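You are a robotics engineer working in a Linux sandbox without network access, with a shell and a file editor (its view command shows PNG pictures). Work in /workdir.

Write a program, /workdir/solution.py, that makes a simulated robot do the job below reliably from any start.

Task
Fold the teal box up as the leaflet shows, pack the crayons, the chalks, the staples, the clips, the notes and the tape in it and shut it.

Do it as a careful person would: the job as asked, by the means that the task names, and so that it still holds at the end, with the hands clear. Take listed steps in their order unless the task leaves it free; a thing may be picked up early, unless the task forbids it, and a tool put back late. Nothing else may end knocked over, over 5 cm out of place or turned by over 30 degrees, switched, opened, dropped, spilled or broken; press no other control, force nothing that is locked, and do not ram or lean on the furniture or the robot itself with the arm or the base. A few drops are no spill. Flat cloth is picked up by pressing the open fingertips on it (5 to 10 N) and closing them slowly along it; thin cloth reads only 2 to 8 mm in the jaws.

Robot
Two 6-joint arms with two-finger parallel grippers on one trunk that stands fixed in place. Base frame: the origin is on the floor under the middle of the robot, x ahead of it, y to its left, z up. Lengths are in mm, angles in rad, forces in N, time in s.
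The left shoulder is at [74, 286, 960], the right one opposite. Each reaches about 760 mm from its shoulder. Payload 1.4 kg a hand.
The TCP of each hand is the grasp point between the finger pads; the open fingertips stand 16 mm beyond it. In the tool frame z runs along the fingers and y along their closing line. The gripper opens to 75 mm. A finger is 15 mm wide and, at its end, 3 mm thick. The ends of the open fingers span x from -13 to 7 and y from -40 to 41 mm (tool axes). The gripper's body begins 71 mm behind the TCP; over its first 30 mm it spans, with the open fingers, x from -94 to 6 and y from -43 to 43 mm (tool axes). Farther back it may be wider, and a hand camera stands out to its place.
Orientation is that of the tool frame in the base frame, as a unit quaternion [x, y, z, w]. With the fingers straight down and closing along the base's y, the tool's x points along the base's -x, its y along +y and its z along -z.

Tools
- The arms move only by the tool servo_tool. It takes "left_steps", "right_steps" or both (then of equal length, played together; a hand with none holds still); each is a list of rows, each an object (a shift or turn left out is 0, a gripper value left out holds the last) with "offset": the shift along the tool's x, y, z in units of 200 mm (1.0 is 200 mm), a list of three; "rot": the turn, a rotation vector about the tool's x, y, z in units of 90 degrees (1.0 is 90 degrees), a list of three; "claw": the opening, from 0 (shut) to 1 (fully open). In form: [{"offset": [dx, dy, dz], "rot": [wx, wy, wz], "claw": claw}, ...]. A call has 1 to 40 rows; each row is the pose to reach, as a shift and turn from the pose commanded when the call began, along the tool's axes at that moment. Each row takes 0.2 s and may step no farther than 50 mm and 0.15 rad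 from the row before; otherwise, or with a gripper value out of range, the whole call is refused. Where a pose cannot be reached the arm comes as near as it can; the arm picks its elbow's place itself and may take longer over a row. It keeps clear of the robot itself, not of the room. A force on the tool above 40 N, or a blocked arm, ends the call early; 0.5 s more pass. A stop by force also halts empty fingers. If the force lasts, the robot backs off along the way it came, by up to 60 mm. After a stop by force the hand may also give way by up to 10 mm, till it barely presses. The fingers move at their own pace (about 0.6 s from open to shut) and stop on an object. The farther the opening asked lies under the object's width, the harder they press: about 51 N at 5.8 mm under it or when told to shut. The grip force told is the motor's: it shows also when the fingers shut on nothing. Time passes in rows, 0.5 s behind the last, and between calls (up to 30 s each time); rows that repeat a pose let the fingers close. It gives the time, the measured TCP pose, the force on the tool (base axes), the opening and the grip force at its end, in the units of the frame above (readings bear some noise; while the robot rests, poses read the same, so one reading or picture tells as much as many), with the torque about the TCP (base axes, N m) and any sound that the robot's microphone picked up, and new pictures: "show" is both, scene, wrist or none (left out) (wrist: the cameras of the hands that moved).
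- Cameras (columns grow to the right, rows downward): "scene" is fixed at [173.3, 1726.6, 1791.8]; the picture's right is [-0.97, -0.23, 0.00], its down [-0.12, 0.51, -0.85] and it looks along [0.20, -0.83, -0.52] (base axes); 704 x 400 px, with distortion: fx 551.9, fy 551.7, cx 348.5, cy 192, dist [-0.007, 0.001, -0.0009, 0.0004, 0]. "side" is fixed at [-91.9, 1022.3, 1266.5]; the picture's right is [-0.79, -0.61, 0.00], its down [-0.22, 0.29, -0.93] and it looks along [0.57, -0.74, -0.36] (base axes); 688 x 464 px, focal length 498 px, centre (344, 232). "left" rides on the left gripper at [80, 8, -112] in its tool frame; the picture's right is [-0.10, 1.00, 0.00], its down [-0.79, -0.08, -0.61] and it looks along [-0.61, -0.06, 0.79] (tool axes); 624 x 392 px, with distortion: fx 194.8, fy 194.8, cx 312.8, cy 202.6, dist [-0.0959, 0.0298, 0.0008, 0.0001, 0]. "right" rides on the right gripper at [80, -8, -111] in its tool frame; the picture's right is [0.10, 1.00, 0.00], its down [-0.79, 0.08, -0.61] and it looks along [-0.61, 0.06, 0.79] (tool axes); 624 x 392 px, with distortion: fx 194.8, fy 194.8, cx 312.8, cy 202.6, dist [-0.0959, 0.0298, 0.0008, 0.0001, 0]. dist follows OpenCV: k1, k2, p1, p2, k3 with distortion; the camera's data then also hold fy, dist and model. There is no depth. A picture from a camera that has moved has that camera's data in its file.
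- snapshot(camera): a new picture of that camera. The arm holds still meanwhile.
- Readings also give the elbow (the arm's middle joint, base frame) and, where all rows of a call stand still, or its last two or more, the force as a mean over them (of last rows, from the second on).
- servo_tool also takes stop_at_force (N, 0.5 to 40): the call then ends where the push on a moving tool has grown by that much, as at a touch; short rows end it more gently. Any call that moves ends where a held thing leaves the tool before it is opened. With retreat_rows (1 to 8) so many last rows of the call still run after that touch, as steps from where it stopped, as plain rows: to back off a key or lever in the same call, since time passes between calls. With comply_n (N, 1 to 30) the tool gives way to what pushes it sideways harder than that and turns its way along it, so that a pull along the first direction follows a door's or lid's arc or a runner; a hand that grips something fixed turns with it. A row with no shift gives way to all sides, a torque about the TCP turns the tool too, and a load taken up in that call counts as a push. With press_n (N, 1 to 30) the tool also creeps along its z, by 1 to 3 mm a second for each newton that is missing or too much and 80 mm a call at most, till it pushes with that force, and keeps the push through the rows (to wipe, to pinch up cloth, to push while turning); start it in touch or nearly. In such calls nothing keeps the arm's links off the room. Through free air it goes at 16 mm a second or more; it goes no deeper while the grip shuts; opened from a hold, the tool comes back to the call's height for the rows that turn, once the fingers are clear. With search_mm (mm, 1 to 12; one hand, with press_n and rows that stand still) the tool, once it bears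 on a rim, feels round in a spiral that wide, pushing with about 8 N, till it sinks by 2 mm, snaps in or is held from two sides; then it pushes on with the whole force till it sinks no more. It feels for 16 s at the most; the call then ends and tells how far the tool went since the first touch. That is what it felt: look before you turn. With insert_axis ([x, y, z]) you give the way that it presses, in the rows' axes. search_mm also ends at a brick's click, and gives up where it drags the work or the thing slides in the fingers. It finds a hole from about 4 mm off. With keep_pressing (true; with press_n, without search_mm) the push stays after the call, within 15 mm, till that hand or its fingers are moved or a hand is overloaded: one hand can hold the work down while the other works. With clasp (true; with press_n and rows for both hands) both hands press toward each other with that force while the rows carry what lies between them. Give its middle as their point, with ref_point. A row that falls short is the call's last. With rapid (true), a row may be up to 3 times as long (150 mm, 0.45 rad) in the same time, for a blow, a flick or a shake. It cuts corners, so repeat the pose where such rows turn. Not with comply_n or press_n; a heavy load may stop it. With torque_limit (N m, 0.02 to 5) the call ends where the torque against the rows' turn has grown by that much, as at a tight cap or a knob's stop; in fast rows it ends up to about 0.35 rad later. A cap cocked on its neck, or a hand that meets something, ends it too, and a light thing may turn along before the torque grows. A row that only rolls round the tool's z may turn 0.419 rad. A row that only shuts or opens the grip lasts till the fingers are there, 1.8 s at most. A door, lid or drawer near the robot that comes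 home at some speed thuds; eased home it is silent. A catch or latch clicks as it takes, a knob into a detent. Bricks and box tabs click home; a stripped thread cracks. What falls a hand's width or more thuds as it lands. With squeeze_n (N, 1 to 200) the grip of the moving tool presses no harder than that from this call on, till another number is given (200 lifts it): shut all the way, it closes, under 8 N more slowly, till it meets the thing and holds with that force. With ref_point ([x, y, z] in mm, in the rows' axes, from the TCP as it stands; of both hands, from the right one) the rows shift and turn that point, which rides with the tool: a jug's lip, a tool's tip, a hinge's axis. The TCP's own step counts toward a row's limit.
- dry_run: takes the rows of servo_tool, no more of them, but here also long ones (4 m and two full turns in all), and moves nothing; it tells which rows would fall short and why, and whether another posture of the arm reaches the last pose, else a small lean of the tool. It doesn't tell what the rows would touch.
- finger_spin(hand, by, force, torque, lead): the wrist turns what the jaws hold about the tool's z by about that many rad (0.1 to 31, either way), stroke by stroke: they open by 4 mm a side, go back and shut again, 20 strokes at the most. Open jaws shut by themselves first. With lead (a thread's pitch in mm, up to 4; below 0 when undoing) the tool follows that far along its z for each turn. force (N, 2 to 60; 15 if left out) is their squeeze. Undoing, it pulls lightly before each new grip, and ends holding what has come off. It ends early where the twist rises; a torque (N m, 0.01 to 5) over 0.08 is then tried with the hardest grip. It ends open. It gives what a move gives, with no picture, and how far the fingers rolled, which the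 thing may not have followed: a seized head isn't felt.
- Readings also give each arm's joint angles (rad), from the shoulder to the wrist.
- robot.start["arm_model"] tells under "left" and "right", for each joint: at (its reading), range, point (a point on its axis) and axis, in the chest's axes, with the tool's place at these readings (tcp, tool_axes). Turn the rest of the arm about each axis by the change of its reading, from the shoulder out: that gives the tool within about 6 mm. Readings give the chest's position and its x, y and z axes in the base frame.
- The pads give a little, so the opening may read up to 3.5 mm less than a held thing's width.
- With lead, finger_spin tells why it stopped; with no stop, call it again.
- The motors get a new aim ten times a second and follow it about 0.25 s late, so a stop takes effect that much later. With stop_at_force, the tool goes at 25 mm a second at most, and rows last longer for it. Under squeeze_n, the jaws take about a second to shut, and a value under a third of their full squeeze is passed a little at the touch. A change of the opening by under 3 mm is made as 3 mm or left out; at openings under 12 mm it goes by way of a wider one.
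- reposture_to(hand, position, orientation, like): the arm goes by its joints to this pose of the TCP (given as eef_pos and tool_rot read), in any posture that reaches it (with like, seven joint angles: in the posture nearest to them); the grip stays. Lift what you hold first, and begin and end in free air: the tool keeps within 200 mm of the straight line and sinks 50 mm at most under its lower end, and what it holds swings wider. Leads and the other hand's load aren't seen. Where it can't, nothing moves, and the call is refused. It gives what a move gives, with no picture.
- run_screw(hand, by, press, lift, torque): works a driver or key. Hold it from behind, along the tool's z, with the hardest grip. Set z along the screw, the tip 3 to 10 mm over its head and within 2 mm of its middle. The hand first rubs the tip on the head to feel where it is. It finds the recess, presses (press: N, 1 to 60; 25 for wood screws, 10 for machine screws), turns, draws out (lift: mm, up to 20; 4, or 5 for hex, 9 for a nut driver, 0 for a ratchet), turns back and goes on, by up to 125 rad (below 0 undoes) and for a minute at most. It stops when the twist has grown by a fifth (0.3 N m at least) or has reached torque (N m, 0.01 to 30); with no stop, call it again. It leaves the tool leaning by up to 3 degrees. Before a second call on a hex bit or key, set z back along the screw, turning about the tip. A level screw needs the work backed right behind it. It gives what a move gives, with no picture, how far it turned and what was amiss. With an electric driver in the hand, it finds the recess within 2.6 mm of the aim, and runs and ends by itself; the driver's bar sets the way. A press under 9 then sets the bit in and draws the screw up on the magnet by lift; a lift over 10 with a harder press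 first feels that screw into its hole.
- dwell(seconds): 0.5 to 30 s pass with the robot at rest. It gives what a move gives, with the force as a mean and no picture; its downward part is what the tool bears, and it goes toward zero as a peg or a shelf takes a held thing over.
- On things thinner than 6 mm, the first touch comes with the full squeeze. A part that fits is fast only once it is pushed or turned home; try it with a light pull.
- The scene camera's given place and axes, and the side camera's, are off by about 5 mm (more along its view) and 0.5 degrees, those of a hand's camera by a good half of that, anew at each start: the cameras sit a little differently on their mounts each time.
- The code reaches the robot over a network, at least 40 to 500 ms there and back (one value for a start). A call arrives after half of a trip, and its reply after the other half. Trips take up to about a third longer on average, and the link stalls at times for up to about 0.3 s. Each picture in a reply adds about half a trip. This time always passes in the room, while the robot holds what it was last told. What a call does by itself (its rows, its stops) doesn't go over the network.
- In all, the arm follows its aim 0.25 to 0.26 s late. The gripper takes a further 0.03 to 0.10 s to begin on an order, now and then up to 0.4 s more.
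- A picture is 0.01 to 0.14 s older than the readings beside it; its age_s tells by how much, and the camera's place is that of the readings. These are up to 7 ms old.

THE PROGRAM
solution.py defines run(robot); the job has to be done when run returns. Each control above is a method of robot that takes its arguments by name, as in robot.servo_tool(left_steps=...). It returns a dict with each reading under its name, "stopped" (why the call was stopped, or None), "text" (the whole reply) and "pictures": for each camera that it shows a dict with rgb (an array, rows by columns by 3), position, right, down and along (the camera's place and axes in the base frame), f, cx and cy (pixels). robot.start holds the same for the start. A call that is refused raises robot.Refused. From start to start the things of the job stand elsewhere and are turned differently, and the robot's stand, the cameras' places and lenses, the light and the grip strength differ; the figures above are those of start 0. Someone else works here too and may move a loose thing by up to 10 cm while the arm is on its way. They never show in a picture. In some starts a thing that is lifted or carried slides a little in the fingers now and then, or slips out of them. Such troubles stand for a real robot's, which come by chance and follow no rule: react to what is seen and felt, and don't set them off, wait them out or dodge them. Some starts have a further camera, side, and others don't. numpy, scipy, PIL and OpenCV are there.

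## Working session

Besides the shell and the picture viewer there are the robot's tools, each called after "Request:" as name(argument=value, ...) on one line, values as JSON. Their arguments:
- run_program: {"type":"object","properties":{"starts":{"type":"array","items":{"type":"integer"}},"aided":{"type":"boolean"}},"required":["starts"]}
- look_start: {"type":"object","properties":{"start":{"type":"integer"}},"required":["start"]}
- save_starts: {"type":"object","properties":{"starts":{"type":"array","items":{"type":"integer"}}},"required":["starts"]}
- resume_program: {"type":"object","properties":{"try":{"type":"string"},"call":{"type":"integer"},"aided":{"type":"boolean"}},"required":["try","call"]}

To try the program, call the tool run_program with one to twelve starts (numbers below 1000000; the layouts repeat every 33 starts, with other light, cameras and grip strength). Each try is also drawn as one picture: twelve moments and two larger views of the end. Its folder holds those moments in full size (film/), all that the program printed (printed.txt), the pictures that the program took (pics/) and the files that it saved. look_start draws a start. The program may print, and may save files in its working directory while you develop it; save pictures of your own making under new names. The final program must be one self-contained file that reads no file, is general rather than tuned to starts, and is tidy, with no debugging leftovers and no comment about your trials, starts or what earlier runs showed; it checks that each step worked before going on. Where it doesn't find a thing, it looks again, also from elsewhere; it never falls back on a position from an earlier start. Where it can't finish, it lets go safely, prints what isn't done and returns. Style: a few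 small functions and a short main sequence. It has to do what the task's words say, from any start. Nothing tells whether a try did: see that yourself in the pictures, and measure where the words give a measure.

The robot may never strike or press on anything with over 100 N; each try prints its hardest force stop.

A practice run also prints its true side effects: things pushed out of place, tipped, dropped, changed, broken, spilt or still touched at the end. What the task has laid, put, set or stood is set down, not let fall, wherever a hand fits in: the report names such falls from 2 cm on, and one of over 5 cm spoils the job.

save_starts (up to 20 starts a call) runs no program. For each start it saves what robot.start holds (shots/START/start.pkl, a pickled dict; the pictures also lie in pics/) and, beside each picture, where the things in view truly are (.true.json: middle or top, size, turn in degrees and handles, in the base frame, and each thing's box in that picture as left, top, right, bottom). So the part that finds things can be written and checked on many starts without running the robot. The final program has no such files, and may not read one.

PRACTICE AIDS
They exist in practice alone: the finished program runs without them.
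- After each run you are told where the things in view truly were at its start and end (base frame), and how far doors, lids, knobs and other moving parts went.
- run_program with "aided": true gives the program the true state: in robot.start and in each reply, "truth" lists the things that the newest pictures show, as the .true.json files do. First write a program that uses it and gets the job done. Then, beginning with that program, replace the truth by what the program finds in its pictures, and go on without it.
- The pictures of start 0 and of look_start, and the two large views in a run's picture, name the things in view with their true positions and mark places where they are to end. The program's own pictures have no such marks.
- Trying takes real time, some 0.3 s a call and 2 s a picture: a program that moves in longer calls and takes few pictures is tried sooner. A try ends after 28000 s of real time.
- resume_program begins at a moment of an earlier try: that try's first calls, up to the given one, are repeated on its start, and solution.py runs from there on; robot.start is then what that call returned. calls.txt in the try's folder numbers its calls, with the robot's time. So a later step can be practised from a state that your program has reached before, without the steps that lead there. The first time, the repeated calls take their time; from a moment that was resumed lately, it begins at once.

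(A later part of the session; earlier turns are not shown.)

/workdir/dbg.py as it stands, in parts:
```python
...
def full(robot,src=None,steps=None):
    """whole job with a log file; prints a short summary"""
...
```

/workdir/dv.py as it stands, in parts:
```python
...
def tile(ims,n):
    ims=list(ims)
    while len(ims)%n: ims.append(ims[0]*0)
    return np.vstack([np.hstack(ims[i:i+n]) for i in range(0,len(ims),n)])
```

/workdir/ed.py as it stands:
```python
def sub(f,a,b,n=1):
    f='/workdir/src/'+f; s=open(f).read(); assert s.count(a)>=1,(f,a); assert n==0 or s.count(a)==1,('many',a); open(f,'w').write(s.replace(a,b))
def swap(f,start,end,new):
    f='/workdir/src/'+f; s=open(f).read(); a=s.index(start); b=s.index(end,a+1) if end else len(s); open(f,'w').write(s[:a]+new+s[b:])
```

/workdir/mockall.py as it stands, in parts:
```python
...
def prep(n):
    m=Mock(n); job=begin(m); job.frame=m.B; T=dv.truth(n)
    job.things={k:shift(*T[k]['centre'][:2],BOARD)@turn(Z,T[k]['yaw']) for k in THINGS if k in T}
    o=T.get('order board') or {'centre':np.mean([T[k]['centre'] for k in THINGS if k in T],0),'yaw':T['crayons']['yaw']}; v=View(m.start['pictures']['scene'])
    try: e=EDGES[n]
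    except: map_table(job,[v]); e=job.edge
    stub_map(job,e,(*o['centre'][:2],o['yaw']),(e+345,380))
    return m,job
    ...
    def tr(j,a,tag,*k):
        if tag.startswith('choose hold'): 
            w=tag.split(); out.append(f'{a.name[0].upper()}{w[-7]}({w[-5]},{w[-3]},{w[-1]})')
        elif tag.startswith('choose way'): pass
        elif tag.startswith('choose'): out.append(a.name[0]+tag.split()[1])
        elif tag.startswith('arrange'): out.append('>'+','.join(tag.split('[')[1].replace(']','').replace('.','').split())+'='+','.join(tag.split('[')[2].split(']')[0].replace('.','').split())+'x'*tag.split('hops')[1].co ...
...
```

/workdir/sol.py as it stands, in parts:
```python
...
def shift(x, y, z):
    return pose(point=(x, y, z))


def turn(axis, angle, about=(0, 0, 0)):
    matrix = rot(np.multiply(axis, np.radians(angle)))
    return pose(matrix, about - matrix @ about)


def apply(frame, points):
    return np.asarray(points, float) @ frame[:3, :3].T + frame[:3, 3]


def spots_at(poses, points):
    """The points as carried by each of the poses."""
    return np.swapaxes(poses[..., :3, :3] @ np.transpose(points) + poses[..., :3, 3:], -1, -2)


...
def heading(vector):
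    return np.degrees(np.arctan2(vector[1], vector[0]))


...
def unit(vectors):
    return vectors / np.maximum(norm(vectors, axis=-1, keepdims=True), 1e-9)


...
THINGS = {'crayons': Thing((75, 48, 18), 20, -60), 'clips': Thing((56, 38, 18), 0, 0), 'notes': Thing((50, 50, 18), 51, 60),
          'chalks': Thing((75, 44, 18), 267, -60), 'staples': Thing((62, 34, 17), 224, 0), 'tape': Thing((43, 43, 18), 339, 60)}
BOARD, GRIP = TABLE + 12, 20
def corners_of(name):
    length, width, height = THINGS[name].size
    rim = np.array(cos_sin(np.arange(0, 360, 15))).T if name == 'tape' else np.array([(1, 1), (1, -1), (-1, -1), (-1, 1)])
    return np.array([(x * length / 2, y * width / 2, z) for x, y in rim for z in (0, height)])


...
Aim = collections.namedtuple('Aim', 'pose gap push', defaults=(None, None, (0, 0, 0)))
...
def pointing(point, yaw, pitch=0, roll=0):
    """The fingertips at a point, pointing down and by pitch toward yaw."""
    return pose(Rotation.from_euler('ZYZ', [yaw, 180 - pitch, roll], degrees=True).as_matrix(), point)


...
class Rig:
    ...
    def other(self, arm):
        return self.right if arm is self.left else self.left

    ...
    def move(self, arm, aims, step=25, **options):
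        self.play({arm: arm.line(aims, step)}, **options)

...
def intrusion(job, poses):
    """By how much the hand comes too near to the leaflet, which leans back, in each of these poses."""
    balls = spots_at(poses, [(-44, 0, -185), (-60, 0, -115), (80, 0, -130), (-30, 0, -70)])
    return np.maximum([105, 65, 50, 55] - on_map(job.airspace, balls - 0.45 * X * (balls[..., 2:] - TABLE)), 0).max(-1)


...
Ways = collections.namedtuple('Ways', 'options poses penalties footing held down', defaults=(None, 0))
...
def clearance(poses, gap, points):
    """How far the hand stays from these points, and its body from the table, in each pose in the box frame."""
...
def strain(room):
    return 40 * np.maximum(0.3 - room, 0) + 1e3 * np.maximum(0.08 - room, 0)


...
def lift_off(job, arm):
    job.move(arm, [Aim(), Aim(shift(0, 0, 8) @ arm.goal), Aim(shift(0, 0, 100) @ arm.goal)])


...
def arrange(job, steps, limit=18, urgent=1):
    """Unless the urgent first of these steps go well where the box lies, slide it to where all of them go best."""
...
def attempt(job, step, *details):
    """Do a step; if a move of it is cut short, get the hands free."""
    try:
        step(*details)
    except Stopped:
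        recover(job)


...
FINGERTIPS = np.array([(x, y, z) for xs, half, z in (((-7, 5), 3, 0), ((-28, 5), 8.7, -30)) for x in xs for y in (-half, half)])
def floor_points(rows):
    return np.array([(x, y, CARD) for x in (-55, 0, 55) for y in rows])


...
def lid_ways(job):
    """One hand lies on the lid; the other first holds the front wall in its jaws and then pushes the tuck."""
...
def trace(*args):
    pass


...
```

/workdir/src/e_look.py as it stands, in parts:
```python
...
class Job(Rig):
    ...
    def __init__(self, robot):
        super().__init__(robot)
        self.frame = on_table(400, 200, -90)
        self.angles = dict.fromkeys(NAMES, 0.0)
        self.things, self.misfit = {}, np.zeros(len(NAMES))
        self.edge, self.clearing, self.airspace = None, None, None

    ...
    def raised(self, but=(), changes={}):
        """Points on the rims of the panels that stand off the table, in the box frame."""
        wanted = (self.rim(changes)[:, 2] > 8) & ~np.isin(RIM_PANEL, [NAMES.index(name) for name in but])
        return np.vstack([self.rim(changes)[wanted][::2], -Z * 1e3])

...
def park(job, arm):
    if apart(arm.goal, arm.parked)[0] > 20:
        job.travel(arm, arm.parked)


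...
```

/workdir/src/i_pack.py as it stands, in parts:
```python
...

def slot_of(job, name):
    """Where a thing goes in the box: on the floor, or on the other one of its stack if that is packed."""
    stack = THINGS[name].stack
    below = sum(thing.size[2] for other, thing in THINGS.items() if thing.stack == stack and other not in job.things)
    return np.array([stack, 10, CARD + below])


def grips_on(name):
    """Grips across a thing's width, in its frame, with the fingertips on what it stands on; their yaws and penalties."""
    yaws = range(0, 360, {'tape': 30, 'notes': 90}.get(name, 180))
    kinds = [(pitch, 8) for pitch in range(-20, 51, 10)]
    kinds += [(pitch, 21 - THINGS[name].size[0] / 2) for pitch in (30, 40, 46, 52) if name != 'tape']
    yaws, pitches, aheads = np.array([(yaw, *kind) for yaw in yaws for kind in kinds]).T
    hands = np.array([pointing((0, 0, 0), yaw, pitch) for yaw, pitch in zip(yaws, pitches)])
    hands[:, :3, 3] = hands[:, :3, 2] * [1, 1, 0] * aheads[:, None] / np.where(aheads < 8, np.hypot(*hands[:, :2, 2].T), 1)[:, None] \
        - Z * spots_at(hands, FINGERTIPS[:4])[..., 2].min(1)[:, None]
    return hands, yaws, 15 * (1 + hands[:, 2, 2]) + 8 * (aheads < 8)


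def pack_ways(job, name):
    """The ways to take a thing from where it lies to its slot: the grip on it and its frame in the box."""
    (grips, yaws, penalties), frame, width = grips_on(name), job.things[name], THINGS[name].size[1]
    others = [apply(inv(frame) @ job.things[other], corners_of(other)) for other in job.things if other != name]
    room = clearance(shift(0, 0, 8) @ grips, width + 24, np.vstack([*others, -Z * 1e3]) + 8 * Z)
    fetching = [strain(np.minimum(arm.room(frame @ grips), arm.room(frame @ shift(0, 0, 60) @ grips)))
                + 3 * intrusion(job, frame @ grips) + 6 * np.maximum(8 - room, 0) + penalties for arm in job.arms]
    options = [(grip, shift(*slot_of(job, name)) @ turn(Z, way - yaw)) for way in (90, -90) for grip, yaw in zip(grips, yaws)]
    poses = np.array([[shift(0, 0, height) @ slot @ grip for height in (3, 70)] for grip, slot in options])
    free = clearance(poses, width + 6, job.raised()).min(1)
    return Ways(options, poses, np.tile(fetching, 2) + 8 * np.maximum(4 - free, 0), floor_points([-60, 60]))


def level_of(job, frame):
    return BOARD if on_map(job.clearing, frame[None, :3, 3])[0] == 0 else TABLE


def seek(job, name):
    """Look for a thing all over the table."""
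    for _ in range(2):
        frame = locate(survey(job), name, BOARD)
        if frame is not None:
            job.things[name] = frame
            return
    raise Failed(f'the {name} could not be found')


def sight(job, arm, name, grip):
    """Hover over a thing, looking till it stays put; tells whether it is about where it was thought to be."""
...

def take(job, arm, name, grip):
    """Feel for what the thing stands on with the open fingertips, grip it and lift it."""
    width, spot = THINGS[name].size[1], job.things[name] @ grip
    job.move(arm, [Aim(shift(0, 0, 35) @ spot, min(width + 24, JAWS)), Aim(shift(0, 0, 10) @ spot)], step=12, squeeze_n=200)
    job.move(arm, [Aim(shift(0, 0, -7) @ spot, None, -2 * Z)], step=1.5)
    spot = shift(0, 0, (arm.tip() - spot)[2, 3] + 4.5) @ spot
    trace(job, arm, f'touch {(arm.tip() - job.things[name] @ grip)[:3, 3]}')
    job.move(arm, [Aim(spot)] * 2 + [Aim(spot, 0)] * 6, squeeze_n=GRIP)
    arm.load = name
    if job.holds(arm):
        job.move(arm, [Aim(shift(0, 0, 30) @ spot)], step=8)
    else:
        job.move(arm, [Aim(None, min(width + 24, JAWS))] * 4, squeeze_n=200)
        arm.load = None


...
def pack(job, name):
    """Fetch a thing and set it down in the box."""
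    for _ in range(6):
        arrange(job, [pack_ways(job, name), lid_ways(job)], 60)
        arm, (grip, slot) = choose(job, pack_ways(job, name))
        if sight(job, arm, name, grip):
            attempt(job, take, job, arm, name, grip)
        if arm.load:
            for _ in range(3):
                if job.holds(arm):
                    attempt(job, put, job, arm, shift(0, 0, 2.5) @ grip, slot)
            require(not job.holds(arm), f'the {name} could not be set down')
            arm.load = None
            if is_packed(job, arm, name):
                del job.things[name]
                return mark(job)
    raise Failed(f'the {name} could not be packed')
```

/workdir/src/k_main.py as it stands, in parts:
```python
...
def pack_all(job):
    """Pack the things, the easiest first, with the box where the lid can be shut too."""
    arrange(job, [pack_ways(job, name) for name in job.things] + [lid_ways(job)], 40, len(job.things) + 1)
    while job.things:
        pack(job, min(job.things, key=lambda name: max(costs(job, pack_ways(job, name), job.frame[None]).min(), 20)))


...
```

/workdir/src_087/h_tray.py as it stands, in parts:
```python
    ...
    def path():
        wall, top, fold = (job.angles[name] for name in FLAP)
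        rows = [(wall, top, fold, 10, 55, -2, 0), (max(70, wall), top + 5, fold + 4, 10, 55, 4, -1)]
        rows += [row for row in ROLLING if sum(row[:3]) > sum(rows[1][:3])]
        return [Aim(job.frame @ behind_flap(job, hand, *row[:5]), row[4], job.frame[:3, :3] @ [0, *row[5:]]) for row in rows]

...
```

```bash
cd /workdir; cat > /tmp/e4.py <<'EOF'
import sys; sys.path.insert(0,'/workdir')
from ed import *
swap('i_pack.py','def grips_on(','def level_of(','''def grips_on(name):
    """Grips across a thing's width, in its frame, with the lowest corner of the fingertips on what it stands on."""
    yaws = range(0, 360, {'tape': 30, 'notes': 90}.get(name, 180))
    hands = np.array([pointing((0, 0, 0), yaw, pitch) for yaw in yaws for pitch in range(-20, 41, 10)])
    tips = hands[:, :3, 2] * [8, 8, 0] - Z * spots_at(hands, FINGERTIPS[:4])[..., 2].min(1)[:, None]
    return np.array([shift(*tip) @ hand for tip, hand in zip(tips, hands)]), np.repeat(yaws, len(hands) // len(yaws))


def reaching(job, arm, name, hands, gap):
    """The cost for an arm of coming down to each of these poses in a thing's frame."""
    frame = job.things[name]
    others = [apply(inv(frame) @ job.things[other], corners_of(other)) for other in job.things if other != name]
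    room = np.minimum(arm.room(frame @ hands), arm.room(frame @ shift(0, 0, 60) @ hands))
    free = clearance(hands, gap, np.vstack([*others, -Z * 1e3]))
    return strain(room) + 3 * intrusion(job, frame @ hands) + 8 * np.maximum(8 - free, 0) + 15 * (1 + hands[:, 2, 2])


def pack_ways(job, name):
    """The ways to take a thing from where it lies to its slot: the grip on it and its frame in the box."""
    (grips, yaws), width = grips_on(name), THINGS[name].size[1]
    options = [(grip, shift(*slot_of(job, name)) @ turn(Z, way - yaw)) for way in (90, -90) for grip, yaw in zip(grips, yaws)]
    poses = np.array([[shift(0, 0, height) @ slot @ grip for height in (3, 70)] for grip, slot in options])
    fetching = np.tile([reaching(job, arm, name, grips, width + 24) for arm in job.arms], 2)
    free = clearance(poses, width + 6, job.raised()).min(1)
    return Ways(options, poses, fetching + 8 * np.maximum(4 - free, 0), floor_points([-60, 60]))


''')
sub('i_pack.py','def take(','''def draw_near(job, name):
    """Press on a thing that lies too far off to be gripped, and slide it toward the near part of its board."""
    frame, top = job.things[name], Z * THINGS[name].size[2]
    arm = min(job.arms, key=lambda arm: norm(arm.shoulder - frame[:3, 3]))
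    inward = unit((arm.shoulder - frame[:3, 3]) * [1, 1, 0])
    pull = (job.board + 80 * inward - frame[:3, 3]) * [1, 1, 0] if frame[2, 3] == BOARD else 80 * inward
    hands = inv(frame) @ np.array([pointing(frame[:3, 3] + top + 5 * inward, heading(-inward), pitch, roll)
                                   for pitch in range(10, 61, 5) for roll in (0, 90, -90)])
    hand = hands[reaching(job, arm, name, hands, 0).argmin()]
    park(job, job.other(arm))
    if sight(job, arm, name, hand):
        spot, moved = job.things[name] @ hand, shift(*pull * min(1, 90 / norm(pull)))
        job.move(arm, [Aim(shift(0, 0, 14) @ spot, 0)] * 3, step=12, squeeze_n=200)
        job.move(arm, [Aim(shift(0, 0, -3) @ spot), Aim(spot, 0, -7 * Z)], step=1.5)
        job.move(arm, [Aim(moved @ spot, 0, 3 * unit(pull) - 7 * Z), Aim(None, 0, -7 * Z)], step=8)
        trace(job, arm, 'drawn')
        job.things[name] = moved @ job.things[name]
        lift_off(job, arm)


def take(''')
sub('i_pack.py','''    for _ in range(6):
        arrange(job, [pack_ways(job, name), lid_ways(job)], 60)
''','''    for index in range(9):
        if pack_ways(job, name).penalties.min() > AWKWARD and index % 4 < 3:
            attempt(job, draw_near, job, name)
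            continue
        arrange(job, [pack_ways(job, name), lid_ways(job)], 60)
''')
sub('i_pack.py','def slot_of(','''AWKWARD = 35                                                 # the cost of a grip beyond which a thing is drawn near first


def slot_of(''')
sub('k_main.py','''    arrange(job, [pack_ways(job, name) for name in job.things] + [lid_ways(job)], 40, len(job.things) + 1)
''','''    steps = [lid_ways(job)] + [ways for ways in (pack_ways(job, name) for name in job.things) if ways.penalties.min() < AWKWARD]
    arrange(job, steps, 40, len(steps))
''')
sub('k_main.py','''            seek(job, name)
''','''            seek(job, name)
    job.board = np.mean([frame[:3, 3] for frame in job.things.values()], 0)
''')
sub('e_look.py','self.edge, self.clearing, self.airspace = None, None, None','self.edge = self.board = self.clearing = self.airspace = None')
EOF
python3 /tmp/e4.py; python3 mk.py; sed -i "s/    o=T.get('order board')/    job.board=np.mean([f[:3,3] for f in job.things.values()],0); o=T.get('order board')/; s/        elif tag.startswith('choose way'): pass/        elif tag=='drawn': out.append('drawn')\n        elif tag.startswith('choose way'): pass/; s/28:285/28:285,30:330/" mockall.py; export OMP_NUM_THREADS=1 OPENBLAS_NUM_THREADS=1;  (python3 mockall.py 30 17 2>&1 | tail -20) & (python3 mockall.py 9 28 | tail -20); wait
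```

```text
30 e330 [ 443.  255. -104.] | l0 l0 l0 l0 l0 l0 | L55(32,2,6) >443,195,136=7x@17 L10(41,12,4) >418,285,166=0,6x@28 l0 | L7(47,18,7) l0 | >418,165,-59=6x@41 L19(34,11,4) >443,195,61=6x@50 L19(36,10,2) >593,225,61=2,0,23x@59 l2 l2 l2 l0 l0 l0 >518,225,16=0x@74 l0 l0 >443,255,-14=5x@88 l5 | >418,105,16=3,24,2,4x@96 l2 l4 r24 drawn r20 drawn r17 drawn drawn r9 | L3(48,37,3) rows 4128
17 e252 [ 360.  129. -118.] | l0 l0 l0 l0 l0 l0 | L7(40,23,2) >435,189,137=7x@19 L9(53,12,4) l12 | L20(29,14,6) l0 | >335,189,-103=5x@39 L23(23,11,4) >335,189,2=6x@53 L31(15,15,7) >285,279,-58=1,0,1x@66 l1 l1 l1 l0 l0 l0 l1 l1 >385,279,-13=5x@99 l5 | >335,-21,2=3,0,0,0,0x@111 r0 r0 r0 r0 drawn r0 drawn r0 | L3(48,37,3) rows 4060
9 e340 [516. 316.  43.] | l33 l33 >491,256,73=0x@6 l0 l1 l1 l1 | >416,256,-107=9xxx@17 L47(38,7,20) >441,166,133=7x@25 L10(42,12,4) >416,316,178=0,7x@35 l0 | L11(40,25,7) l0 | >416,196,-77=7x@49 L17(28,12,4) >466,136,73=6xxx@58 L20(32,10,2) >591,376,118=0,0,23x@67 l0 l0 l0 l0 l0 l0 >516,376,163=0x@82 l0 l0 >441,346,-167=5x@95 l5 | >416,76,-17=4,15,12,8x@105 r15 r12 l8 drawn r13 drawn r15 drawn r22 | L5(43,37,3) rows 4435
28 e285 [476. 335.  -9.] | l58 l58 >476,335,-9=58@6 l58 >426,305,66=0x@17 l0 l0 l0 | >351,215,-174=6x@28 L7(48,25,4) >426,155,141=7x@36 L9(47,13,4) l6 | L15(32,17,6) l0 | >401,-25,126=6x@54 R12(28,20,0) >426,125,51=5x@66 L13(29,13,2) >551,125,126=0,2,7x@77 r0 r0 r0 r2 r2 r2 l7 l7 >426,185,171=5x@106 l5 | >376,35,171=3,18,0,2,1x@117 r18 r0 r2 r1 drawn r8 drawn r11 | R3(48,37,3) rows 4035
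```

```bash
cd /workdir; cat > solution.py <<'EOF'
import os; os.environ["OMP_NUM_THREADS"]=os.environ["OPENBLAS_NUM_THREADS"]="1"
import sys; sys.path.insert(0,'/workdir')
from dbg import *
def run(robot):
    print(time.strftime('%H:%M:%S'))
    if robot.start['time_s']==0: full(robot)
EOF
cp -r src src_089
```

```text
(no output)
```

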